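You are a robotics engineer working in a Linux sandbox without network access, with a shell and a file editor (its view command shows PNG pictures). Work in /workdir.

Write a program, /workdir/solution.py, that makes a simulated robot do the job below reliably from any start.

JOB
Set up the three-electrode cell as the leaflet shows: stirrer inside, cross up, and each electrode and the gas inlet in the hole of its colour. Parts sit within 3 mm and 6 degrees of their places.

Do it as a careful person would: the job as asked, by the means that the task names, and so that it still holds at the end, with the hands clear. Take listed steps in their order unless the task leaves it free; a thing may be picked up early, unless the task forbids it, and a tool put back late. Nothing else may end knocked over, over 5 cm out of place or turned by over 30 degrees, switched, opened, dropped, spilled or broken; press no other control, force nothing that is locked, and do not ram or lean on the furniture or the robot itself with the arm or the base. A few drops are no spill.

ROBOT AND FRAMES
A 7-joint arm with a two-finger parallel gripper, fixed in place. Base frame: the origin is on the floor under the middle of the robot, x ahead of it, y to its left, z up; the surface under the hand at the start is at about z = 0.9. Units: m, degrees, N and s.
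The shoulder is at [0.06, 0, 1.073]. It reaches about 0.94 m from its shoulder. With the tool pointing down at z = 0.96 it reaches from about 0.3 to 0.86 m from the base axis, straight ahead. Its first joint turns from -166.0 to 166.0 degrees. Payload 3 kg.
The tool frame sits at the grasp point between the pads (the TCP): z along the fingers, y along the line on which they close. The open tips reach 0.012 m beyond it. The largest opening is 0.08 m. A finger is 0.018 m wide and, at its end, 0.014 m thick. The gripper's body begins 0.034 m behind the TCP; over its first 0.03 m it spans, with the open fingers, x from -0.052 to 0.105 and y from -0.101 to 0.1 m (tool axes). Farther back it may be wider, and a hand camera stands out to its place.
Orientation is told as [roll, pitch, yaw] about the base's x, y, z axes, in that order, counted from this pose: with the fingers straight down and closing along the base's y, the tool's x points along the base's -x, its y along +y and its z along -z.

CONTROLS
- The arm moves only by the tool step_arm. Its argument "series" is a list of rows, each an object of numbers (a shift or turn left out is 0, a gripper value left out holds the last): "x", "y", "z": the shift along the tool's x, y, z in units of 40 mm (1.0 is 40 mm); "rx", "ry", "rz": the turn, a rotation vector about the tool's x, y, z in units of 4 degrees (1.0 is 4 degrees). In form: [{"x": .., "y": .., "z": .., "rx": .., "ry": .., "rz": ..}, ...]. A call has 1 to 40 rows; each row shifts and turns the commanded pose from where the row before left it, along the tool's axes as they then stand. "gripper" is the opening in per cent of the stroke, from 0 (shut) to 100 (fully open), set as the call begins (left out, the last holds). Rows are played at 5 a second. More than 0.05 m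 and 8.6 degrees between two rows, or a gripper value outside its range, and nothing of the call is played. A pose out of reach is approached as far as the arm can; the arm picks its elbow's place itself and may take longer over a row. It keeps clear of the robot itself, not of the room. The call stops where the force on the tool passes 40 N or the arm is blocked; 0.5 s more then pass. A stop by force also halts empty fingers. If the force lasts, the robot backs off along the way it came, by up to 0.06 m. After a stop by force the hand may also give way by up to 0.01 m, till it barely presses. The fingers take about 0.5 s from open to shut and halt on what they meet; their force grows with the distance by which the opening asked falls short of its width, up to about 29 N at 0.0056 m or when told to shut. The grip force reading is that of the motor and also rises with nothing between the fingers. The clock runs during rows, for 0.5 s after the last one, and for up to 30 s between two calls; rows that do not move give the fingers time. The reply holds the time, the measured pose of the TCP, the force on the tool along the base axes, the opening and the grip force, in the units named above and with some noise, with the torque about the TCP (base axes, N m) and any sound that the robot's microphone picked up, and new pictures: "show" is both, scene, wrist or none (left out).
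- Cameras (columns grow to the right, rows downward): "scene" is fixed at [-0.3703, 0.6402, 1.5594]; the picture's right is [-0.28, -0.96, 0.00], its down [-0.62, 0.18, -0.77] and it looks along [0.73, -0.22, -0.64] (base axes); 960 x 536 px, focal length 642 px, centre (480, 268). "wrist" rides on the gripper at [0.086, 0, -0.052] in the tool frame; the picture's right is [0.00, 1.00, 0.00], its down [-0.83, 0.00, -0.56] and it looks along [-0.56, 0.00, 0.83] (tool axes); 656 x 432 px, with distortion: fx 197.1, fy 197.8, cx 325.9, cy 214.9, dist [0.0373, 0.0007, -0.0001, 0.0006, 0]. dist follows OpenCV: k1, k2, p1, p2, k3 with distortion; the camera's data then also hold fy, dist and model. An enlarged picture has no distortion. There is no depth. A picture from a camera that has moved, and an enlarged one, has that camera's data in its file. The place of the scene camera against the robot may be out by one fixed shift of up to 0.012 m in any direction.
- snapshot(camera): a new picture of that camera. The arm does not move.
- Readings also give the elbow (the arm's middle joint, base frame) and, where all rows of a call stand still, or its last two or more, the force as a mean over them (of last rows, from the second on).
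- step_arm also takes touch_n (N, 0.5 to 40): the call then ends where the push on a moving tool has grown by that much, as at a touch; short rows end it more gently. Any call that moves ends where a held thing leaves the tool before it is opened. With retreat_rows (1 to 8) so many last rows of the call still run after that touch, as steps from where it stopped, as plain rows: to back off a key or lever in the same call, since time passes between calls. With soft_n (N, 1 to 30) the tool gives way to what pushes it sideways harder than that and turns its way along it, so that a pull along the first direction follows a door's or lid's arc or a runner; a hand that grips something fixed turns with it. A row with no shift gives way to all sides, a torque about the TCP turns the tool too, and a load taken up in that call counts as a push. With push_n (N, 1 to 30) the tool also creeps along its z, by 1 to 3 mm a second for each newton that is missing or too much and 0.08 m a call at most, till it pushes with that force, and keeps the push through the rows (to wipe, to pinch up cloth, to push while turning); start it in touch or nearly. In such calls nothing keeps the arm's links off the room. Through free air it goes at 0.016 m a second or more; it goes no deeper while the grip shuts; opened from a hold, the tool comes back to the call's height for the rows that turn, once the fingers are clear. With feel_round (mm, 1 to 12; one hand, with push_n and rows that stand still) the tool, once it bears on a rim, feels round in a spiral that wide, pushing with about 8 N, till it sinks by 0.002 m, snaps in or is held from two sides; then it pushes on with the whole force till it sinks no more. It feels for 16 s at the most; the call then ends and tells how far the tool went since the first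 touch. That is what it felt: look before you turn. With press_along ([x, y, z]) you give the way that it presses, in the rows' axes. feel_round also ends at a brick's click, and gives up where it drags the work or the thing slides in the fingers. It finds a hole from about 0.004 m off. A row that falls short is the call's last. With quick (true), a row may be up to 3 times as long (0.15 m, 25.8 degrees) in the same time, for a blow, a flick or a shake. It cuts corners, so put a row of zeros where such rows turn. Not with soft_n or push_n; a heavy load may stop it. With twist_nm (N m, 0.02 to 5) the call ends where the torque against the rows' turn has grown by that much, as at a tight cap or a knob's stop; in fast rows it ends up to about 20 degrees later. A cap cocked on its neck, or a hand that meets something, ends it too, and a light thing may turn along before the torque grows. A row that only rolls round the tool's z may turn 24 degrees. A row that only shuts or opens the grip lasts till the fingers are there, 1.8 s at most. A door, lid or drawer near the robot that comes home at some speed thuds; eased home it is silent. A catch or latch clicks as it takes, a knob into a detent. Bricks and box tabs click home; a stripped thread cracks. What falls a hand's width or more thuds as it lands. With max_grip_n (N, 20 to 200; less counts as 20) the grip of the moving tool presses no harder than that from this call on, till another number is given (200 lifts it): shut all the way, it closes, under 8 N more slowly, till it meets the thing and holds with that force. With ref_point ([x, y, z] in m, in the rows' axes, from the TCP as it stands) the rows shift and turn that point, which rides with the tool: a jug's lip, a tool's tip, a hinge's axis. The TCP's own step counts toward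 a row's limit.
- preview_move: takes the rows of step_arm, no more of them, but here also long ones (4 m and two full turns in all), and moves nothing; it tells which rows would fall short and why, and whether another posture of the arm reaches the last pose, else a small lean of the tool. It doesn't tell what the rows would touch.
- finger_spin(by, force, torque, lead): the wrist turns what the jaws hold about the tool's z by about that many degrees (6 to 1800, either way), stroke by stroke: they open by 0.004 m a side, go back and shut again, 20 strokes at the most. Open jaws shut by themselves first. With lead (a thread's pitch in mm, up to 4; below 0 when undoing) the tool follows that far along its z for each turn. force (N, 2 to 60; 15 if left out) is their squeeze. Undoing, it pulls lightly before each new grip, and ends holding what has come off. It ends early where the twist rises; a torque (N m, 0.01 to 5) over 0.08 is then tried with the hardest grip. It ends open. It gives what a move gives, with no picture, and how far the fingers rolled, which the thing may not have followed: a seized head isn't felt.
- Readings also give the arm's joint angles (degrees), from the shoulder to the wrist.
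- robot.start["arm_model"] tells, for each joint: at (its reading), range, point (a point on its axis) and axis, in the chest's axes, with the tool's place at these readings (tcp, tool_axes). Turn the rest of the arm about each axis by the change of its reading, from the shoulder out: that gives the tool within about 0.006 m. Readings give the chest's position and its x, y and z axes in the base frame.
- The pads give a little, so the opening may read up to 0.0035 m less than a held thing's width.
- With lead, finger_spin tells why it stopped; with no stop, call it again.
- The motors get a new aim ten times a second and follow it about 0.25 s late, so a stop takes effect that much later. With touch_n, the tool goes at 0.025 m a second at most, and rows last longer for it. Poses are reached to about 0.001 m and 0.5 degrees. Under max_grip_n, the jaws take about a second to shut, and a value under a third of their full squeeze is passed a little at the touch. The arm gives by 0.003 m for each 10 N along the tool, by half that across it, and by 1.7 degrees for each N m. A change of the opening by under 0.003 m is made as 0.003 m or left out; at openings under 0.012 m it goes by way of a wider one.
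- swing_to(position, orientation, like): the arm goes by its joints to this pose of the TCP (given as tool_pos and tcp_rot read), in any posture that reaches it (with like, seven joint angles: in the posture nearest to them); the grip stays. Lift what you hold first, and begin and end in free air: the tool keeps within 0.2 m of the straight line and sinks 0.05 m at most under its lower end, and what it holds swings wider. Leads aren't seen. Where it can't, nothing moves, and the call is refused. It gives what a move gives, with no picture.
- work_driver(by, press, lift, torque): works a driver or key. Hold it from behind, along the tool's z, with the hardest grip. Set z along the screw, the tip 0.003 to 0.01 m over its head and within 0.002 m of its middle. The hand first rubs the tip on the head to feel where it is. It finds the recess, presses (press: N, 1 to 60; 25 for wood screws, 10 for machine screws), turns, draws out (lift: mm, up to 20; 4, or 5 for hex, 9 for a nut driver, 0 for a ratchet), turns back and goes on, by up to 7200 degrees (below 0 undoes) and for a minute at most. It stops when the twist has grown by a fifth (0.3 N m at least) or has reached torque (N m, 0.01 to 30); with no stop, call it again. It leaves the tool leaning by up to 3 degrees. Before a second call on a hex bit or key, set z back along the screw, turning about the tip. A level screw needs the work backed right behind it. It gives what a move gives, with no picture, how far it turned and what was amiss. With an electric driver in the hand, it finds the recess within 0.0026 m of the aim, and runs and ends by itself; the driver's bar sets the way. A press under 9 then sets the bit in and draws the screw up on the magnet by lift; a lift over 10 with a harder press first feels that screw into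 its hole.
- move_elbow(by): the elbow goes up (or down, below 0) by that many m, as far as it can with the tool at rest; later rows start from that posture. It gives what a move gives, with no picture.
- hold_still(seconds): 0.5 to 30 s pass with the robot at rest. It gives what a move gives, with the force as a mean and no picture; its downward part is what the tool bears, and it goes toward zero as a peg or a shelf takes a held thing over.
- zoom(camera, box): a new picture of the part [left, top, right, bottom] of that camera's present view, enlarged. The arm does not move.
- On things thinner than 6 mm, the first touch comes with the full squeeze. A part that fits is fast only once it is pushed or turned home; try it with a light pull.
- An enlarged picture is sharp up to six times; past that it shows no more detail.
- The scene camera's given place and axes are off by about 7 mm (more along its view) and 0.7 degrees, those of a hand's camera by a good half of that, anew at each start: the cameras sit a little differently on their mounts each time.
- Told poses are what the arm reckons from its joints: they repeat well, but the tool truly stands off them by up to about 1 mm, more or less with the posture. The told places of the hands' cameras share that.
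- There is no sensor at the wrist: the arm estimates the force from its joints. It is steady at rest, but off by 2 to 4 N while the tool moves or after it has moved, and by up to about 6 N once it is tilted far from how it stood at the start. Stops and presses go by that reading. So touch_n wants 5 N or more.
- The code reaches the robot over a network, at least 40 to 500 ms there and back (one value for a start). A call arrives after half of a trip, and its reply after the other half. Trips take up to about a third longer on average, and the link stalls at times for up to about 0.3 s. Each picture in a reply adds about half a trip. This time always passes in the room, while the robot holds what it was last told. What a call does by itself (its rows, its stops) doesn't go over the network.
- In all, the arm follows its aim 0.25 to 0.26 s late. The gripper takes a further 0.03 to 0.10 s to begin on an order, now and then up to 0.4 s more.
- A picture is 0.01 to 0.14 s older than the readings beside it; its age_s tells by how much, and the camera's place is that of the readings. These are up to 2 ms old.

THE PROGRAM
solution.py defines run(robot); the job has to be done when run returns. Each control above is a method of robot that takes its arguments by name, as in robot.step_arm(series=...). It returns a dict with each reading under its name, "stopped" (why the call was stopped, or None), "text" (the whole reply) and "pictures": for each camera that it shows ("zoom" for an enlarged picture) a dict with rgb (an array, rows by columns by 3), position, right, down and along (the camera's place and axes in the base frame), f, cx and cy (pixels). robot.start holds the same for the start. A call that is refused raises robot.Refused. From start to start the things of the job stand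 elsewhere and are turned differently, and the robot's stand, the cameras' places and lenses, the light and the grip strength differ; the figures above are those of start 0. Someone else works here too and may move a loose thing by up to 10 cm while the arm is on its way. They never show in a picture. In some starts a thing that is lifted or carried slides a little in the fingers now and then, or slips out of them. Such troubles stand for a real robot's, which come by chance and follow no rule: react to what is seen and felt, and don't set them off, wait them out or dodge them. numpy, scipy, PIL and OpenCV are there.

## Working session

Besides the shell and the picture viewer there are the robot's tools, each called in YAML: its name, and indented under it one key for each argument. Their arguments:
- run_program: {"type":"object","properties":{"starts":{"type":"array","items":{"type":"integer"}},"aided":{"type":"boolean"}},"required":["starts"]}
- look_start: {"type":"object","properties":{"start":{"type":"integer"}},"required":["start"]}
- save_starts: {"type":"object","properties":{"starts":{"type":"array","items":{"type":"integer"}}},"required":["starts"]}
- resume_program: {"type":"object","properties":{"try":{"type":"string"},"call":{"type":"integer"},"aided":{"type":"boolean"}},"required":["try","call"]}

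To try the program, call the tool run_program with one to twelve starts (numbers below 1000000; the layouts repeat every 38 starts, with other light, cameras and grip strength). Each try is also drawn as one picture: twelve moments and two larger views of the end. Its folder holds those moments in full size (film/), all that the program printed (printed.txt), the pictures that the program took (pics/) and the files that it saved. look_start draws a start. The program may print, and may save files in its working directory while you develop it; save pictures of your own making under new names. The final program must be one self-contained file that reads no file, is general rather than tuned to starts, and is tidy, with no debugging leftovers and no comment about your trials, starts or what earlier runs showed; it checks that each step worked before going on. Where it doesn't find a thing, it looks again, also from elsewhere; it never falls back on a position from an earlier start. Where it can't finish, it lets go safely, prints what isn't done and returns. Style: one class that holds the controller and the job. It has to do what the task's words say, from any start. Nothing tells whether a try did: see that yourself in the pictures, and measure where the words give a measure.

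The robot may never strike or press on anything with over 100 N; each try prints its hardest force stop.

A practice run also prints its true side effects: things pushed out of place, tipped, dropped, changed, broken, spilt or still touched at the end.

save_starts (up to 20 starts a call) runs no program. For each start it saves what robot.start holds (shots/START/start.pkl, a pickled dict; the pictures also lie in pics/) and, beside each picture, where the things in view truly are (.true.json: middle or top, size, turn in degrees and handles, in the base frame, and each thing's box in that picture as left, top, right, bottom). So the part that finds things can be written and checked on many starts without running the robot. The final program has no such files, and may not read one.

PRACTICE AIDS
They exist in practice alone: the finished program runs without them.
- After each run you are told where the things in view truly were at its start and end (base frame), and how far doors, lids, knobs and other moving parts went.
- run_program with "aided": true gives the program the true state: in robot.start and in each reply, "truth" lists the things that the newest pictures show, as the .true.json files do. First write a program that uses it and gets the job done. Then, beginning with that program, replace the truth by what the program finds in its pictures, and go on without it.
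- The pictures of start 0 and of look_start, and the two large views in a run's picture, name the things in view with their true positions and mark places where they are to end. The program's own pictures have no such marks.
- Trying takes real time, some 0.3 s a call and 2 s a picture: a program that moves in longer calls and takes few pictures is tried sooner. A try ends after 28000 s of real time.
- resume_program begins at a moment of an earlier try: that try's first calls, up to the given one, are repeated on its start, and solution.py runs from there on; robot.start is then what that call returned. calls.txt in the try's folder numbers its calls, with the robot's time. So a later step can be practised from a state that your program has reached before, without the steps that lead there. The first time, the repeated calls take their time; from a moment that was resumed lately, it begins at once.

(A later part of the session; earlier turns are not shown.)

```bash
cd /workdir/dev; cat b_init.py d_move.py
```

```text
class CellBuilder:
    """The controller of the arm and the job of setting up the cell."""

    def __init__(self, robot):
        self.robot = robot
        self.tool, self.gap = np.eye(4), 80.0
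        self.read(robot.start)
        self.lens = robot.start["pictures"]["wrist"]
        camera = np.eye(4)
        axes = np.column_stack([self.lens[axis] for axis in ("right", "down", "along")])
        camera[:3, :3] = Rotation.from_matrix(axes).as_matrix()
        camera[:3, 3] = 1000 * np.array(self.lens["position"])
        self.mount = inv(self.tool) @ camera
        self.finger = np.concatenate([skin((-9, 9), (0, 14), (-6, 12), 4.5),
                                      skin((-10, 10), (3, 20), (-15, -8), 7),
                                      skin((-10.5, 10.5), (3, 27), (-34, -20), 7)])
        self.body = np.concatenate([skin((-22, 22), (-101, 101), (-50, -34), 9),
                                    skin((-32, 32), (-103, 103), (-100, -58), 22),
                                    skin((-52, -28), (-20, 20), (-83, -46), 12),
                                    skin((75, 111), (-14, 14), (-82, -46), 10),
                                    *(arc(radius, z, count=20) for radius, z in
                                      ((90, -115), (90, -150), (50, -200), (50, -250), (50, -295)))])
        self.white = None
        self.bench, self.rest = BENCH_Z, None
        self.calibrated, self.lookouts = False, itertools.cycle(LOOKOUTS)
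        self.poses, self.slots, self.feet, self.overview, self.phantoms, self.done = {}, {}, [], [], [], []
        self.held, self.held_width, self.in_hand, self.sight_error = None, 0.0, np.eye(4), np.eye(4)
        self.picked_from, self.handled = np.eye(4), set()

    # ------------------------------------------------------------------ room and reach

    def hand_points(self, gap):
        """Points all over the fingers and the body of the hand, in the tool's frame."""
        finger = self.finger + (0, gap / 2, 0)
        return np.concatenate([finger, finger * (1, -1, 1), self.body])

    @staticmethod
    def thing_points(name):
        """Points all over a thing, in its own frame."""
        points = []
        for wide, deep, radius, middle, low, high in SOLIDS[name]:
            points.append(skin((-wide, wide), (middle - deep, middle + deep), (low, high), 6) if wide else
                          np.concatenate([arc(radius, z, count=int(6 + radius)) for z in
                                          np.linspace(low, high, 2 + int((high - low) / 10))]))
        return np.concatenate(points)

    def distances(self, points, skip=()):
        """How far each point is from the known things."""
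        least = np.full(len(points), np.inf)
        for name, pose in self.poses.items():
            if name not in skip:
                x, y, z = apply(inv(pose), points).T
                for wide, deep, radius, middle, low, high in SOLIDS[name]:
                    side = np.hypot(np.maximum(abs(x) - wide, 0), np.maximum(abs(y - middle) - deep, 0)) - radius
                    level = np.maximum(low - z, z - high)
                    least = np.minimum(least, np.hypot(np.maximum(side, 0), np.maximum(level, 0)))
        return least

    def within_work(self, points):
        """How far each point lies inside the patch of bench on which the things were found; below 0 outside it."""
        hull = cv2.convexHull(np.float32(self.feet))
        return np.array([cv2.pointPolygonTest(hull, tuple(point[:2]), True) for point in points])

    def off_rest(self, points):
        """The least distance from the lid's rest of those points that are too low to pass over it."""
        if self.rest is None:
            return np.inf
        pose, size = self.rest
        low = apply(inv(pose), points[points[:, 2] < self.bench + LID_REST_TOP - 1.5])[:, :2]
        return norm(np.maximum(np.abs(low) - size / 2, 0), axis=1).min(initial=np.inf)

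    @staticmethod
    def wrist(tool):
        """Where the arm's wrist joint stands for a pose of the tool."""
        flange = tool[:3, 3] - 207 * tool[:3, 2]
        outward = heading(bearing(flange - SHOULDER))
        outward -= tool[:3, 2] * (outward @ tool[:3, 2])
        return flange - 88 * outward / norm(outward)

    def room(self, tool, gap, near=(), load=None):
        """The least distance of the hand, the wrist and any load (points) from the known things.

        The fingers are free to come close to the things that are named as near.
        """
        fingers, body = np.split(apply(tool, self.hand_points(gap)), [2 * len(self.finger)])
        fingers = fingers if load is None else np.concatenate([fingers, apply(tool, load)])
        wrist = self.wrist(tool)
        forearm = wrist + np.outer((0, 0.15, 0.3), SHOULDER + (0, 0, 250) - wrist)
        distances = self.distances(np.concatenate([body, forearm]))
        return min(distances[:-3].min(), distances[-3:].min() - 75, self.distances(fingers, near).min(),
                   body[:, 2].min() - self.bench - 5, wrist[2] - self.bench - 68)

    @staticmethod
    def posture(tool):
        """The tool's yaw, as the wrist counts it, and its tilt (a rotation vector) in the yawed axes."""
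        axis = np.cross((0, 0, -1), tool[:3, 2])
        tilt = axis * np.degrees(np.arccos(np.clip(-tool[2, 2], -1, 1))) / max(norm(axis), 1e-9)
        azimuth = bearing(tool[:3, 3] - SHOULDER)
        yaw = bearing(-(frame(turn=-tilt) @ tool)[:3, 0])
        return azimuth + (yaw - azimuth + 134) % 360 - 134, apply(frame(yaw=-yaw), tilt)

    def roll(self, tool):
        """The yaw of the hand against the arm: at 0 the camera is on the robot's side."""
        return self.posture(tool)[0] - bearing(tool[:3, 3] - SHOULDER)

    def in_reach(self, tool):
        return (260 < norm(self.wrist(tool) - SHOULDER) < WRIST_REACH and norm(tool[:2, 3] - SHOULDER[:2]) > 280
                and -86 < self.roll(tool) < 187)

    def between(self, start, end, pace, turn=7.0):
        """Poses from after start up to end, no more than pace and turn apart."""
        (yaw_a, tilt_a), (yaw_b, tilt_b) = self.posture(start), self.posture(end)
        way = end[:3, 3] - start[:3, 3]
        count = int(max(norm(way) / pace, (abs(yaw_b - yaw_a) + norm(tilt_b - tilt_a)) / turn)) + 1
        return [frame(start[:3, 3] + way * share, yaw_a + (yaw_b - yaw_a) * share)
                @ frame(turn=tilt_a + (tilt_b - tilt_a) * share) @ FINGERS_DOWN
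                for share in np.arange(1, count + 1) / count]

    def route(self, goal):
        """Corners of the lowest way to a goal that stays in reach and keeps well clear of things.

        A load is carried low for as long as it can be, with room below it to slide in the fingers.
        """
        load, low_end = None, self.tool
        if self.held:
            points = apply(self.in_hand, self.thing_points(self.held))
            load = np.concatenate([points, points - 12 * self.tool[2, :3]])
            level = self.between(self.tool, shifted(goal, (0, 0, min(self.tool[2, 3] - goal[2, 3], 0))), 30)
            for tool in level:
                if (not self.in_reach(tool) or self.room(tool, self.gap, load=load) <= 25
                        or norm((tool - goal)[:2, 3]) <= 80):
                    break
                low_end = tool

        def raised(tool, z, back):
            inward = -heading(bearing(tool[:3, 3] - SHOULDER))
            tool = shifted(tool, inward * back + (0, 0, max(z - tool[2, 3], 0)))
            for _ in range(25):
                if norm(self.wrist(tool) - SHOULDER) > WRIST_REACH:
                    tool = shifted(tool, inward * 10)
            return tool

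        ends = [(tool[:2, 3], self.room(tool, self.gap, load=load) - 1.5) for tool in (self.tool, goal)]
        reach = max(norm(self.wrist(self.tool) - SHOULDER), WRIST_REACH) + 2
        best, best_slack = None, -12.0
        for z, back in itertools.product((0, 1010, 1050, 1090, 1130, 1180, 1250), (0, 70)):
            corners = [low_end, raised(low_end, z, back), raised(goal, z, back), goal]
            slack = np.inf
            for start, end in zip([self.tool, *corners], corners):
                for tool in self.between(start, end, 12, 6):
                    if slack > best_slack:
                        room = self.room(tool, self.gap, load=load)
                        wanted = min(20, *(least + norm(tool[:2, 3] - place) / 4 for place, least in ends))
                        slack = min(slack, room - wanted if room > min(wanted, 1.0) else -np.inf,
                                    reach - norm(self.wrist(tool) - SHOULDER))
            if slack >= 0:
                return corners
            if slack > best_slack:
                best, best_slack = corners, slack
        if best is None:
            raise RuntimeError("no clear way for the arm")
        return best

    # ------------------------------------------------------------------ moving

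    def read(self, reply):
        """Takes the tool's pose and the opening from a reply."""
        self.tool = np.eye(4)
        self.tool[:3, :3] = Rotation.from_euler("xyz", reply["tcp_rot"], degrees=True).as_matrix()
        self.tool[:3, 3] = 1000 * np.array(reply["tool_pos"])
        self.tool = self.tool @ FINGERS_DOWN
        self.gap = 1000 * reply["grip_width"]
        return reply

    def rows(self, path):
        """The rows that take the tool along a path of poses."""
        rows = []
        for start, end in zip([self.tool, *path], path):
            step = inv(start) @ end
            values = (*(step[:3, 3] / 40), *(turn_of(step) / 4))
            rows.append(dict(zip(("x", "y", "z", "rx", "ry", "rz"), map(float, values))))
        return rows

    def play(self, rows, **options):
        """Plays rows; returns whether the arm was stopped. Raises if a held thing has left the hand."""
        for first in range(0, len(rows), 40):
            reply = self.read(self.robot.step_arm(series=rows[first:first + 40], **options))
            if self.held and (self.gap < self.held_width - 3 or reply["finger_force"] < 2):
                name, self.held = self.held, None
                raise RuntimeError(f"the {TITLES[name]} slipped out of the fingers")
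            if reply["stopped"]:
                return True
        return False

    def glide(self, corners, pace, **options):
        """Moves in straight lines through the corners; returns whether the arm was stopped."""
        path = []
        for start, end in zip([self.tool, *corners], corners):
            if norm(end - start) > 1e-6:
                path += self.between(start, end, pace) + [end]
        return self.play(self.rows(path or corners), **options)

    def travel(self, goal):
        """Goes to a goal by a clear way."""
        stopped = self.glide(self.route(goal), 30 if self.held else 42)
        if stopped or norm(self.tool[:3, 3] - goal[:3, 3]) > 8:
            raise RuntimeError("the arm did not get where it was sent")

    def feel(self, goal, stages, paces, lead=(0, 0, 0)):
        """Shifts the tool towards a goal, up to a touch; returns whether it touched.

        It stops at each of the stages (shifts from the goal) to work off its error, which it
        counts at the leading point of the tool frame.
        """
        for stage, pace in zip(stages, paces):
            way = apply(goal, lead) + stage - apply(self.tool, lead)
            if self.glide([shifted(self.tool, way)], pace, touch_n=TOUCH_N):
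                return True
        return False

    def set_gap(self, gap):
        self.play([{"z": 0.0}] * 4, gripper=float(gap / 0.8))

    def withdraw(self, by):
        """Goes straight up, or back along the fingers where that is out of reach."""
        up = shifted(self.tool, (0, 0, by))
        self.glide([up if self.in_reach(up) else self.tool @ frame((0, 0, -by))], 12)
```

```bash
cd /workdir/dev; sed -n 1,240p c_see.py
```

```text
    # ------------------------------------------------------------------ pictures

    def picture(self, low=(0, 0), high=(1, 1)):
        """An undistorted view of a part of the wrist camera's field, given in shares of it."""
        size = np.array(self.lens["rgb"].shape[1::-1], float)
        box = [float(value) for value in (*(size * low), *(size * high))]
        return self.develop(self.robot.zoom(camera="wrist", box=box)["pictures"]["zoom"])

    def picture_of(self, pose, half, low, high):
        """An enlarged view that takes in a cylinder round the z axis of a pose."""
        points = np.concatenate([arc(half, z, count=12) for z in (low, high)])
        rays = apply(inv(self.tool @ self.mount) @ pose, points)
        rays = rays[:, :2] / np.maximum(rays[:, 2:], 1.0)
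        rays *= 1 + self.lens["dist"][0] * np.minimum((rays ** 2).sum(1, keepdims=True), 4)
        pixels = rays * self.lens["f"] + (self.lens["cx"], self.lens["cy"])
        shares = np.clip(pixels / self.lens["rgb"].shape[1::-1], 0, 1)
        span = np.clip(1.08 * np.ptp(shares, axis=0).max(), 0.2, 1)
        corner = np.clip((shares.min(0) + shares.max(0) - span) / 2, 0, 1 - span)
        return self.picture(corner, corner + span)

    def develop(self, shot):
        """Turns a picture into a view, in whose colours the bench is about (1, 1, 1)."""
        rgb = cv2.GaussianBlur(np.asarray(shot["rgb"], np.float32), (0, 0), 0.8)
        if self.white is None:
            grey = rgb.mean(2)
            self.white = np.median(rgb[grey >= np.percentile(grey, 60)], axis=0)
        rgb /= self.white
        rgb /= np.percentile(rgb.mean(2), 88)
        lens = np.array([[shot["f"], 0, shot["cx"] - 0.5], [0, shot["f"], shot["cy"] - 0.5], [0, 0, 1]])
        free = np.ones(rgb.shape[:2], np.float32)
        hand = apply(inv(self.mount), self.hand_points(self.gap))
        for point in hand[(hand[:, 2] > 25) & (norm(hand[:, :2], axis=1) < 3 * hand[:, 2])]:
            middle = (lens @ point / point[2])[:2].astype(int)
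            cv2.circle(free, tuple(middle.tolist()), int(4.5 * shot["f"] / point[2]), 0, -1)
        return {"rgb": rgb, "free": free, "lens": lens, "tool": self.tool.copy()}

    def eye(self, view):
        return (view["tool"] @ self.mount)[:3, 3]

    def project(self, view, points, mount=None):
        camera = view["tool"] @ (self.mount if mount is None else mount)
        rays = (points - camera[:3, 3]) @ camera[:3, :3] @ view["lens"].T
        return rays[..., :2] / np.maximum(rays[..., 2:], 1.0)

    def top_view(self, view, z, middle, half, step=1.0):
        """The level z as seen from above (x to the right, y downward), and where it is in view."""
        size = (int(2 * half / step) + 1,) * 2
        camera = view["tool"] @ self.mount
        corner = np.array([middle[0] - half, middle[1] - half, z]) - camera[:3, 3]
        warp = view["lens"] @ camera[:3, :3].T @ np.c_[(step, 0, 0), (0, step, 0), corner]
        shrink = step * view["lens"][0, 0] / norm(corner + (half, half, 0))
        source = cv2.GaussianBlur(view["rgb"], (0, 0), max(shrink / 2.5, 0.1))
        flags = cv2.WARP_INVERSE_MAP | cv2.INTER_LINEAR
        return (cv2.warpPerspective(source, warp, size, flags=flags, borderMode=cv2.BORDER_REPLICATE),
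                cv2.warpPerspective(view["free"], warp, size, flags=flags) > 0.99)

    # ------------------------------------------------------------------ fitting shapes to edges

    @staticmethod
    def outlines(name, eye):
        """The outlines of a thing, in its own frame, as (kind, points[, which of them show])."""
        near = bearing(eye)

        def sides(kind, radius, low, high):
            swing = np.degrees(np.arccos(min(radius / max(norm(eye[:2]), 1e-6), 1.0)))
            right, left = radius * heading(near + swing), radius * heading(near - swing)
            return [(kind, line(right + (0, 0, low), right + (0, 0, high))),
                    (kind, line(left + (0, 0, high), left + (0, 0, low)))]

        def through(points, radius, z):
            crossing = points + (eye - points) * (z - points[:, 2:]) / (eye[2] - points[:, 2:])
            return norm(crossing[:, :2], axis=1) < radius

        if name == "stand":
            floor, lip = arc(29.3, PLATE_TOP), arc(29.2, 41.7)
            found = [("light", floor, through(floor, 28.4, 41.7)),
                     ("light", lip, through(lip, 28.5, PLATE_TOP))]
            corners = np.array([(61.5, -57.5, 28), (61.5, 71.4, 28), (-61.5, 71.4, 28), (-61.5, -57.5, 28)])
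            return found + [("dark", line(start, end, 28)[3:-3])
                            for start, end in zip(corners, np.roll(corners, -1, axis=0))
                            if np.cross(end - start, eye - start)[2] > 0]
        if name == "glass":
            return [("line", arc(29.1, 22.6)), ("line", arc(29.1, 40.8)),
                    ("either", arc(28.9, 59, near + 90, near + 270, count=24)),
                    ("either", arc(26.4, 59, near - 70, near + 70, count=20)),
                    ("either", arc(28.9, 1.6, near - 70, near + 70, count=20)), *sides("either", 28.7, 4, 56)]
        if name == "lying glass":
            arcs = (("line", 29.1, 22.6, 0), ("line", 29.1, 40.8, 0),
                    ("either", 28.9, 1.4, 180 * (eye[2] < 0)), ("either", 28.9, 59.5, 180 * (eye[2] > 60)))
            return [*((kind, arc(radius, z, near + far - 70, near + far + 70, count=28))
                      for kind, radius, z, far in arcs), *sides("either", 28.9, 4, 56)]
        if name == "seated glass":
            return [("light", arc(29, 60, near + 75, near + 285))]
        if name == "stirrer":
            rib = (line((3.5, -1.5, 13), (9, -1.5, 13), 6), line((9, 1.5, 13), (3.5, 1.5, 13), 6))
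            found = [("light", apply(frame(yaw=yaw), side)) for yaw in range(0, 360, 90) for side in rib]
            return found + [("light", arc(11, 8.3, near - 70, near + 70, count=14))]
        if name == "lying stirrer":
            spans = (85 + 95 * (eye[2] < 0), 85 + 40 * (eye[2] > 9))
            found = [("either", arc(10.6, z, near - span, near + span, count=int(span / 6)))
                     for z, span in zip((0.4, 8.6), spans)]
            for yaw, side in itertools.product(range(0, 360, 90), (-1.5, 1.5)):
                for edge in (line((3.5, side, 13), (9, side, 13), 4), line((10, side, 10), (10, side, 12.5), 3)):
                    rib = apply(frame(yaw=yaw), edge)
                    found.append(("either", rib, ~through(rib, 11, 8.5) | (eye[2] > 9)))
            return found + [(kind, points[::4]) for kind, points in sides("either", 11, 2, 8)]
        if name == "lid":
            return [(colour, arc(8.85, LID_TOP, middle=hole, count=32)) for colour, hole in HOLES.items()]
        colour = name.split()[-1]
        if name == colour:
            return [*sides(colour, 6, 2, 22), (colour, arc(6, 0.5, near - 70, near + 70, count=12)),
                    (colour, arc(6, 23, near + 105, near + 255, count=12))]
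        found = []
        for z, sense, face_shows in ((0.1, 1, eye[2] < 0), (23.9, -1, eye[2] > 24)):
            start, way = near + 180 * face_shows, sense * (-1 if face_shows else 1)
            found += [(colour, arc(5.5, z, first, first + 40, count=12)[::way])
                      for first in (start - 63, start + 23)]
        if name.startswith("lying"):
            found += sides(colour, 6, 2, 22) + sides("either", 3, -17, -2)
            found += sides("either", 1.5 if colour == "yellow" else 3, -41, -22)
        return found

    def edges(self, view, name, pose, mount, reach):
        """For points along a thing's outlines: the edge found across each, within reach of it."""
        eye = apply(inv(pose), (view["tool"] @ mount)[:3, 3])
        width = max(reach * view["lens"][0, 0] / norm(eye), 2.5)
        pitch = max(0.5, width / 16)
        steps = np.arange(-int(width / pitch) - 5, int(width / pitch) + 6) * pitch
        found = []
        for kind, points, *shows in self.outlines(name, eye):
            pixels = self.project(view, apply(pose, points), mount)
            along = np.gradient(pixels, axis=0)
            left = along[:, ::-1] * (1, -1) / (norm(along, axis=1, keepdims=True) + 1e-9)
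            grid = np.float32(pixels[:, None] + left[:, None] * steps[:, None])
            strip = cv2.remap(view["rgb"], grid[..., 0], grid[..., 1], cv2.INTER_LINEAR,
                              borderMode=cv2.BORDER_REPLICATE) @ np.array(MIXES[kind])
            strip = gaussian_filter1d(uniform_filter1d(strip, 3, axis=0), 0.8, axis=1)
            if kind == "line":
                strength = (strip[:, :-8] + strip[:, 8:]) / 2 - strip[:, 4:-4]
            else:
                strength = strip[:, 5:-3] - strip[:, 3:-5]
                strength = np.abs(strength) if kind == "either" else strength
            offsets = steps[4:-4]
            best = (strength / (1 + (offsets / width) ** 2))[:, 1:-1].argmax(1) + 1
            before, peak, after = (strength[np.arange(len(best)), best + k] for k in (-1, 0, 1))
            bend = np.minimum(before - 2 * peak + after, -1e-9)
            offset = offsets[best] + pitch * np.clip((before - after) / bend / 2, -1, 1)
            keep = ((pixels > 2) & (pixels < np.array(view["free"].shape[::-1]) - 3)).all(1)
            keep &= shows[0] if shows else True
            found.append(np.c_[points, left, pixels + left * offset[:, None], offset, peak > 0.004][keep])
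        return np.concatenate(found), width

    def share(self, view, name, pose, mount, within=0.32):
        """The share of a thing's outlines that lies on edges of a view."""
        marks, width = self.edges(view, name, pose, mount, 5 * within)
        hits = (np.abs(marks[:, 7]) < max(0.8, width / 5)) & (marks[:, 8] > 0)
        return hits.sum() / max(len(hits), 40)

    def fit(self, name, pose, views, spread, reach=4.0, pivot=None, mount_spread=(0,) * 6):
        """Moves a pose, by about spread along and round a pivot's axes, till the outlines lie on the edges.

        Returns the pose, the share of the outlines that found an edge in the poorest view, and the
        camera's mount, which moves too if it is given a spread.
        """
        pivot = frame(middle_of(name.split()[-1], pose)) if pivot is None else pivot
        local = inv(pivot) @ pose
        spread = np.array([*spread, *mount_spread], float)
        basis = np.diag(spread)[:, spread > 0]

        def moved(state):
            change = basis @ state
            return (pivot @ frame(change[:3], turn=change[3:6]) @ local,
                    self.mount @ frame(change[6:9], turn=change[9:]))

        def misses(state, marks):
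            now, mount = moved(state)
            return np.concatenate([((self.project(view, apply(now, m[:, :3]), mount) - m[:, 5:7])
                                    * m[:, 3:5]).sum(1) for view, m in zip(views, marks)])

        state, unit = np.zeros(basis.shape[1]), np.eye(basis.shape[1])
        for span in np.geomspace(reach, 0.6, 5):
            marks, widths = zip(*(self.edges(view, name, *moved(state), span) for view in views))
            sharp = np.concatenate([m[:, 8] for m in marks])
            scale = np.concatenate([np.full(len(m), width / 5) for m, width in zip(marks, widths)])
            miss = misses(state, marks)
            slopes = np.stack([(misses(state + 0.01 * d, marks) - miss) / 0.01 for d in unit], axis=1)
            step = np.zeros(len(state))
            for softness in (4, 2, 1, 1):
                weight = sharp / (1 + ((miss + slopes @ step) / scale / softness) ** 2) / (2 * scale) ** 2
                step = -np.linalg.solve(slopes.T @ (slopes * weight[:, None]) + unit,
                                        slopes.T @ (weight * miss) + state)
            state += step
        pose, mount = moved(state)
        return pose, min(self.share(view, name, pose, mount) for view in views), mount

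    # ------------------------------------------------------------------ searching pictures

    @staticmethod
    def peaks(score, middle, half, floor, apart):
        """Place and index of the best maxima of a map that is laid out like a top view."""
        score, step = np.array(score, np.float32), 2 * half / (len(score) - 1)
        for _ in range(24):
            _, highest, _, (column, row) = cv2.minMaxLoc(score)
            if highest < floor:
                return
            yield np.array([column, row]) * step + middle[:2] - half, (row, column)
            cv2.circle(score, (column, row), int(apart / step), -1.0, -1)

    def blobs(self, view, z, middle, half, colour):
        """Middle and long direction of each patch of a colour that is about the size of a cap or a ring."""
        rgb, seen = self.top_view(view, z, middle, half)
        hue, saturation, value = cv2.split(cv2.cvtColor(rgb, cv2.COLOR_RGB2HSV))
        mask = (np.abs((hue - HUES[colour] + 180) % 360 - 180) < (35 if colour == "green" else 18))
        vivid = (saturation > (0.48 if colour == "blue" else 0.36)) & (saturation * value > 0.09)
        mask &= seen & (vivid | (saturation * value > 0.17))
        _, labels, stats, middles = cv2.connectedComponentsWithStats(np.uint8(mask))
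        for label in 1 + np.flatnonzero((stats[1:, 4] > 50) & (stats[1:, 4] < 900)):
            offsets = (np.argwhere(labels == label)[:, ::-1] - middles[label]) @ (1, 1j)
            yield middles[label] + middle[:2] - half, np.angle((offsets ** 2).sum(), deg=True) / 2

    def edge_match(self, view, z, middle, half, kernels, step=1.0, sharp=False):
        """How well the edges in the level z, or only the sharp ones, match each kernel of doubled directions."""
        border = len(kernels[0]) // 2
        rgb, seen = self.top_view(view, z, middle, half + border * step, step)
        grey = cv2.GaussianBlur(rgb.mean(2), (0, 0), 0.6)
        if sharp:
            grey -= cv2.GaussianBlur(grey, (0, 0), 2.5)
        gx, gy = (cv2.Sobel(grey, -1, *order, scale=1 / 8) for order in ((1, 0), (0, 1)))
        power, cosine, sine = (cv2.GaussianBlur(part, (0, 0), 1.0)
                               for part in (gx * gx + gy * gy, gx * gx - gy * gy, 2 * gx * gy))
        cosine, sine = (part * seen / (power + 0.005 ** 2) for part in (cosine, sine))
        return np.array([(cv2.filter2D(cosine, -1, kernel.real) + cv2.filter2D(sine, -1, kernel.imag))
                         / np.abs(kernel).sum() for kernel in kernels])[:, border:-border, border:-border]

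    def outline_kernels(self, name, poses, eye, middle, border, step=1.0):
        """For each pose of a lying part, the kernel of its outlines as they fall on the level of a middle."""
        kernels = np.zeros((len(poses), 2 * border + 1, 2 * border + 1), complex)
        for kernel, pose in zip(kernels, poses):
            for _, points, *shows in self.outlines("lying " + name, apply(inv(pose), eye)):
                rays = apply(pose, points) - eye
```

```bash
cd /workdir/dev; sed -n 240,463p c_see.py
```

```text
                rays = apply(pose, points) - eye
                flat = (eye + rays * (middle[2] - eye[2]) / rays[:, 2:] - middle)[:, :2] / step
                cells = np.int32(np.clip(flat[:, ::-1] + border + 0.5, 0, 2 * border))
                kernel[tuple(cells.T)] = -np.exp(2j * np.angle(np.gradient(flat @ (1, 1j)))) * np.all(shows, 0)
        return kernels

    def guess_stand(self, view, z, middle, half):
        """The stand shows as a dark square."""
        rgb, seen = self.top_view(view, z + PLATE_TOP, middle, half + 100, 2.0)
        dark = np.float32((rgb.mean(2) < 0.47) & seen)
        radius = np.hypot(*np.mgrid[-100:101:2, -100:101:2])
        plate, around = (radius > 37) & (radius < 55), (radius > 90) & (radius < 100)
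        score = cv2.filter2D(dark, -1, plate / plate.sum() - 0.5 * around / around.sum())[50:-50, 50:-50]
        for place, (row, column) in self.peaks(cv2.GaussianBlur(score, (0, 0), 2), middle, half, 0.55, 50):
            rim = arc(73, 0)[:, :2]
            corners = dark[tuple(np.int32(rim[:, ::-1] / 2 + (row + 50, column + 50)).T)]
            yaw = np.angle((corners * (rim @ (1, 1j)) ** 4).sum(), deg=True) / 4 + 45
            for quarter in range(0, 360, 90):
                if "stand" not in self.poses or heading(yaw + quarter) @ self.poses["stand"][:3, 0] > 0.7:
                    yield frame((*place, z), yaw + quarter)

    def guess_glass(self, view, z, middle, half):
        """The glass shows as a stack of circles."""
        x, y = np.mgrid[-33:34, -33:34][::-1]
        score = 0.0
        for height, radius in ((0, 29), (22, 29), (40, 29), (60, 29), (60, 26.4)):
            ring = np.exp(-(np.hypot(x, y) - radius) ** 2 / 2 + 2j * np.arctan2(y, x))
            score = score + self.edge_match(view, z + height, middle, half, [ring])[0] / 5
        for place, _ in self.peaks(score, middle, half, 0.22, 20):
            yield frame((*place, z))

    def guess_lying_glass(self, view, z, middle, half):
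        """A lying glass looks different from place to place, so its outlines are matched tile by tile."""
        eye, yaws, count = self.eye(view), range(0, 180, 10), int(half / 50) + 1
        ticks, found = half * ((2 * np.arange(count) + 1) / count - 1), []
        for tile in middle[:2] + list(itertools.product(ticks, ticks)):
            if norm(tile - eye[:2]) < 1.5 * (eye[2] - z) and self.top_view(view, z + 29, tile, 50, 10)[1].any():
                poses = [laid("glass", (*tile, z), yaw) for yaw in yaws]
                kernels = self.outline_kernels("glass", poses, eye, (*tile, z + 29), 80)
                scores = self.edge_match(view, z + 29, tile, 50, kernels)
                for place, (row, column) in self.peaks(scores.max(0), tile, 50, 0.3, 6):
                    found.append((scores[:, row, column].max(), *place, yaws[scores[:, row, column].argmax()]))
        for (_, x, y, yaw), flip in itertools.product(sorted(found)[-40:], (0, 180)):
            yield laid("glass", (x, y, z), yaw + flip)

    def guess_stirrer(self, view, z, middle, half):
        """The stirrer shows as a light cross."""
        rgb, seen = self.top_view(view, z + 13, middle, half + 12, 0.75)
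        grey, yaws, scores = rgb.mean(2), range(0, 90, 15), []
        x, y = 0.75 * np.mgrid[-16:17, -16:17][::-1]
        disc = np.float32(np.hypot(x, y) < 9.5)
        disc /= disc.sum()
        variance = cv2.filter2D(grey * grey, -1, disc) - cv2.filter2D(grey, -1, disc) ** 2
        for yaw in yaws:
            turned = (x + 1j * y) * np.exp(-1j * np.radians(yaw))
            cross = np.clip(2.5 - np.minimum(abs(turned.real), abs(turned.imag)), 0, 1.5)
            cross -= (cross * disc).sum()
            scores.append(cv2.filter2D(grey, -1, cross * disc / np.sqrt((cross ** 2 * disc).sum())))
        score = (np.max(scores, axis=0) * seen / np.sqrt(np.abs(variance) + 0.02 ** 2))[16:-16, 16:-16]
        for place, (row, column) in self.peaks(np.float32(score), middle, half, 0.36, 5):
            yield frame((*place, z), yaws[np.argmax([s[row + 16, column + 16] for s in scores])])

    def guess_lid(self, view, z, middle, half):
        """The lid shows as coloured rings at the right distances from each other."""
        rings = [(complex(*HOLES[colour]), complex(*place)) for colour in HOLES
                 for place, _ in self.blobs(view, z + LID_TOP, middle, half + 28, colour)]
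        found = []
        for (hole_a, ring_a), (hole_b, ring_b) in itertools.combinations(rings, 2):
            turn = (ring_a - ring_b) / (hole_a - hole_b) if hole_a != hole_b else 0
            origin = ring_a - turn * hole_a
            support = sum(abs(origin + turn * hole - ring) < 5 for hole, ring in rings)
            if 0.8 < abs(turn) < 1.25 and support >= 2 and all(abs(origin - old) > 10 for old in found):
                found.append(origin)
                yield frame((origin.real, origin.imag, z), np.angle(turn, deg=True))

    def guesses(self, name, view, z, lying, middle, half):
        """Rough poses of a thing that stands or lies at the level z, within half of a middle."""
        if name not in HOLES:
            return list(getattr(self, f"guess_{'lying_' * lying}{name}")(view, z, middle, half))
        blobs = self.blobs(view, z + (6 if lying else 12), middle, half + 20, name)
        if lying:
            return [laid(name, (*place, z), yaw + turn) for place, yaw in blobs
                    for turn in (0, -8, 8, -16, 16, 180, 172, 188, 164, 196)]
        return [frame((*place, z)) for place, _ in blobs]

    def plausible(self, name, pose, view):
        """False for the leaflet's drawings, for hidden, empty or far places and for what would hang in the air."""
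        place, eye = middle_of(name, pose), self.eye(view)
        if "leaflet" in self.poses:
            far, near = apply(inv(self.poses["leaflet"]), [place, eye])
            crossing = near + (far - near) * near[2] / (near[2] - far[2])
            if far[2] < 6 and abs(crossing[0]) < 210 and crossing[1] < 305:
                return False
        foot = place - (0, 0, half_height(name, pose))
        if foot[2] < self.bench + 15:
            hiding = {"stand", "lid"} if name == "glass" else {"stand"} - {name}
            if self.distances(line(foot, eye, 80), set(self.poses) - hiding).min() == 0:
                return False
        elif name in self.handled and self.distances(foot[None], (name,))[0] > 6:
            return False
        if is_lying(pose) and self.distances(place[None], (name,))[0] == 0:
            return False
        if name == "stirrer" and name in self.handled and norm((pose - self.place_of(name))[:3, 3]) > 20:
            if self.distances(line(place, eye, 80), (name,)).min() < 2:
                return False
        if name in self.handled and not is_lying(pose) and self.within_work([place])[0] < -180:
            return False
        return (norm(place[:2] - SHOULDER[:2]) < 1020
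                and all(other != name or norm(place - empty) > 15 for other, empty in self.phantoms))

    def best_fit(self, name, candidates):
        """Of pairs of a view and a rough pose, the pose that fits its view best, or None.

        A stirrer that fits poorly may lie on the lid's rest, or lean on its edge.
        """
        fits = []
        for view, guess in candidates:
            if self.plausible(name, guess, view):
                turns = name in ("stand", "stirrer") or is_lying(guess)
                spread = (6, 6, 4, 4, 4, 10) if name == "lid" else (6, 6, 0, 0, 0, 10 * turns)
                for reach in (3, 9) if name == "stand" else (3,):
                    pose, share, _ = self.fit(shape_of(name, guess), guess, [view], spread, reach)
                    fits.append((share, pose, view))
        fits.sort(key=lambda fit: -fit[0])
        if name == "stirrer" and fits and fits[0][0] < 0.85:
            for (_, pose, view), way in itertools.product(fits[:4], range(0, 361, 60)):
                if pose[2, 3] < self.bench + 15:
                    guess = tipped(name, pose, 22 * (way > 0), way)
                    pose, share, _ = self.fit(name, guess, [view], (6, 6, 4, 8, 8, 10), 3)
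                    fits.append((share - 0.06, pose, view))
        share, pose, _ = max(fits, key=lambda fit: fit[0], default=(0, None, None))
        return pose if share > LEAST_SHARE[name] else None

    def spot(self, name, views, levels, middle, half):
        """The pose of a thing, on one of the levels, in whichever of the views shows it best; or None."""
        candidates = [(view, guess) for view in views for height, lying in levels
                      for guess in self.guesses(name, view, self.bench + height, lying, middle, half)]
        return self.best_fit(name, candidates)

    def follow(self, name, views, half):
        """The pose of a known thing if the views show it within half of where it was, else None."""
        old = self.poses[name]
        middle = middle_of(name, old)
        z = middle[2] - half_height(name, old)
        if is_tumbled(name, old):
            old = frame((*middle[:2], z))
        near = [(view, guess) for view in views * (name != "stand")
                for guess in self.guesses(name, view, z, is_lying(old), middle, half)]
        return self.best_fit(name, [(view, old) for view in views] + near)

    def spot_round_patch(self, views, middle, half):
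        """A stand-in pose for a stirrer that may have tumbled: at the roundest free patch of edges; or None."""
        x, y = np.mgrid[-18:19, -18:19][::-1]
        ring = np.exp(-(np.hypot(x, y) - 11) ** 2 / 18 + 2j * np.arctan2(y, x))
        best, best_score = None, 0.3
        for view, z in itertools.product(views, (self.bench, self.bench + PLATE_TOP)):
            score = self.edge_match(view, z + 9, middle, half, [ring], sharp=True)[0]
            for place, index in self.peaks(score, middle, half, best_score, 12):
                if self.plausible("stirrer", frame((*place, z)), view):
                    best, best_score = frame((*place, z)), score[index]
                    break
        return best

    def match_tumbled(self, views, place):
        """The pose near a place in which a fallen stirrer's outlines match all the views best, or None."""
        best, best_score = None, 0.42
        for height in (0, LID_REST_TOP, PLATE_TOP):
            foot = np.array([*place[:2], self.bench + height])
            poses = [laid("stirrer", foot, yaw, *tumble) for tumble in TUMBLES for yaw in range(0, 360, 15)]
            middle, scores = foot + (0, 0, 9), 0.0
            for view in views:
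                kernels = self.outline_kernels("stirrer", poses, self.eye(view), middle, 44, 0.5)
                scores = scores + self.edge_match(view, middle[2], middle, 20, kernels, 0.5, True) / len(views)
            index, row, column = np.unravel_index(scores.argmax(), scores.shape)
            self.dbg = scores, poses
            if scores.max() > best_score:
                best, best_score = shifted(poses[index], (column / 2 - 20, row / 2 - 20, 0)), scores.max()
                self.dbg_best = scores, poses
        return None if best is None else self.fit("lying stirrer", best, views, (2, 2, 1, 0, 0, 6), 1.5)[0]

    def find_rest(self, views, middle):
        """Takes the pose and size of the lid's rest, a low grey plate, from the views if they show it."""
        grey = np.zeros((441, 441), np.uint8)
        for view in views:
            rgb, seen = self.top_view(view, self.bench + LID_REST_TOP, middle, 440, 2.0)
            grey |= seen & (np.abs(rgb.mean(2) - 0.55) < 0.13)
        grey = cv2.morphologyEx(grey, cv2.MORPH_OPEN, np.ones((7, 7), np.uint8))
        for contour in cv2.findContours(grey, cv2.RETR_EXTERNAL, cv2.CHAIN_APPROX_SIMPLE)[0]:
            place, size, yaw = cv2.minAreaRect(np.float32(2 * contour + middle[:2] - 440))
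            pose = frame((*place, self.bench), yaw)
            if (np.abs(np.sort(size) - LID_REST_SIZE).max() < 12 and cv2.contourArea(contour) > 1500
                    and self.distances(pose[None, :3, 3], STEPS)[0] > 30):
                self.rest = pose, np.array(size)

    def find_leaflet(self, view, middle):
        """Takes the leaflet's pose from where its print matches the view best; returns whether it matches."""
        shades = np.array([[float(digit) for digit in row] for row in LEAFLET_PRINT]).ravel()
        x, y = np.meshgrid(np.arange(-200, 201, 20), np.arange(290, 0, -20))
        face = apply(frame(turn=(LEAFLET_LEAN, 0, 0)), np.c_[x.ravel(), y.ravel(), 0 * x.ravel()]) + (-2, 2.5, 0)
        grey = cv2.GaussianBlur(view["rgb"].mean(2), (0, 0), 3)
        layers = np.dstack([grey, view["free"]])

        def match(places, yaw):
            feet = np.c_[places, np.full(len(places), self.bench)]
            pixels = np.float32(self.project(view, apply(frame(yaw=yaw), face) + feet[:, None]))
            seen, weight = cv2.split(cv2.remap(layers, pixels[..., 0], pixels[..., 1], cv2.INTER_LINEAR))
            total = weight.sum(1, keepdims=True) + 1e-6
            a, b = (part - (part * weight).sum(1, keepdims=True) / total for part in (seen, shades))
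            alike = (a * b * weight).sum(1) / np.sqrt((a * a * weight).sum(1) * (b * b * weight).sum(1) + 1e-6)
            return alike * np.minimum(total[:, 0] / 180, 1)

        places = middle[:2] + np.mgrid[-330:331:15, -330:331:15].reshape(2, -1).T
        yaws = bearing(middle - SHOULDER) - 90 + np.arange(-70, 71, 5)
        scores = np.array([match(places, yaw) for yaw in yaws])
        row, column = np.unravel_index(scores.argmax(), scores.shape)
        first = np.array([*places[column], yaws[row]])
        result = minimize(lambda v: -match(v[None, :2], v[2])[0], first, method="Nelder-Mead",
                          options={"initial_simplex": first + np.r_[np.zeros((1, 3)), np.diag((8, 8, 3))],
                                   "xatol": 0.3})
        if -result.fun <= 0.65:
            return False
        self.poses["leaflet"] = frame((*result.x[:2], self.bench), result.x[2]) @ frame(turn=(LEAFLET_LEAN, 0, 0))
        return True
```

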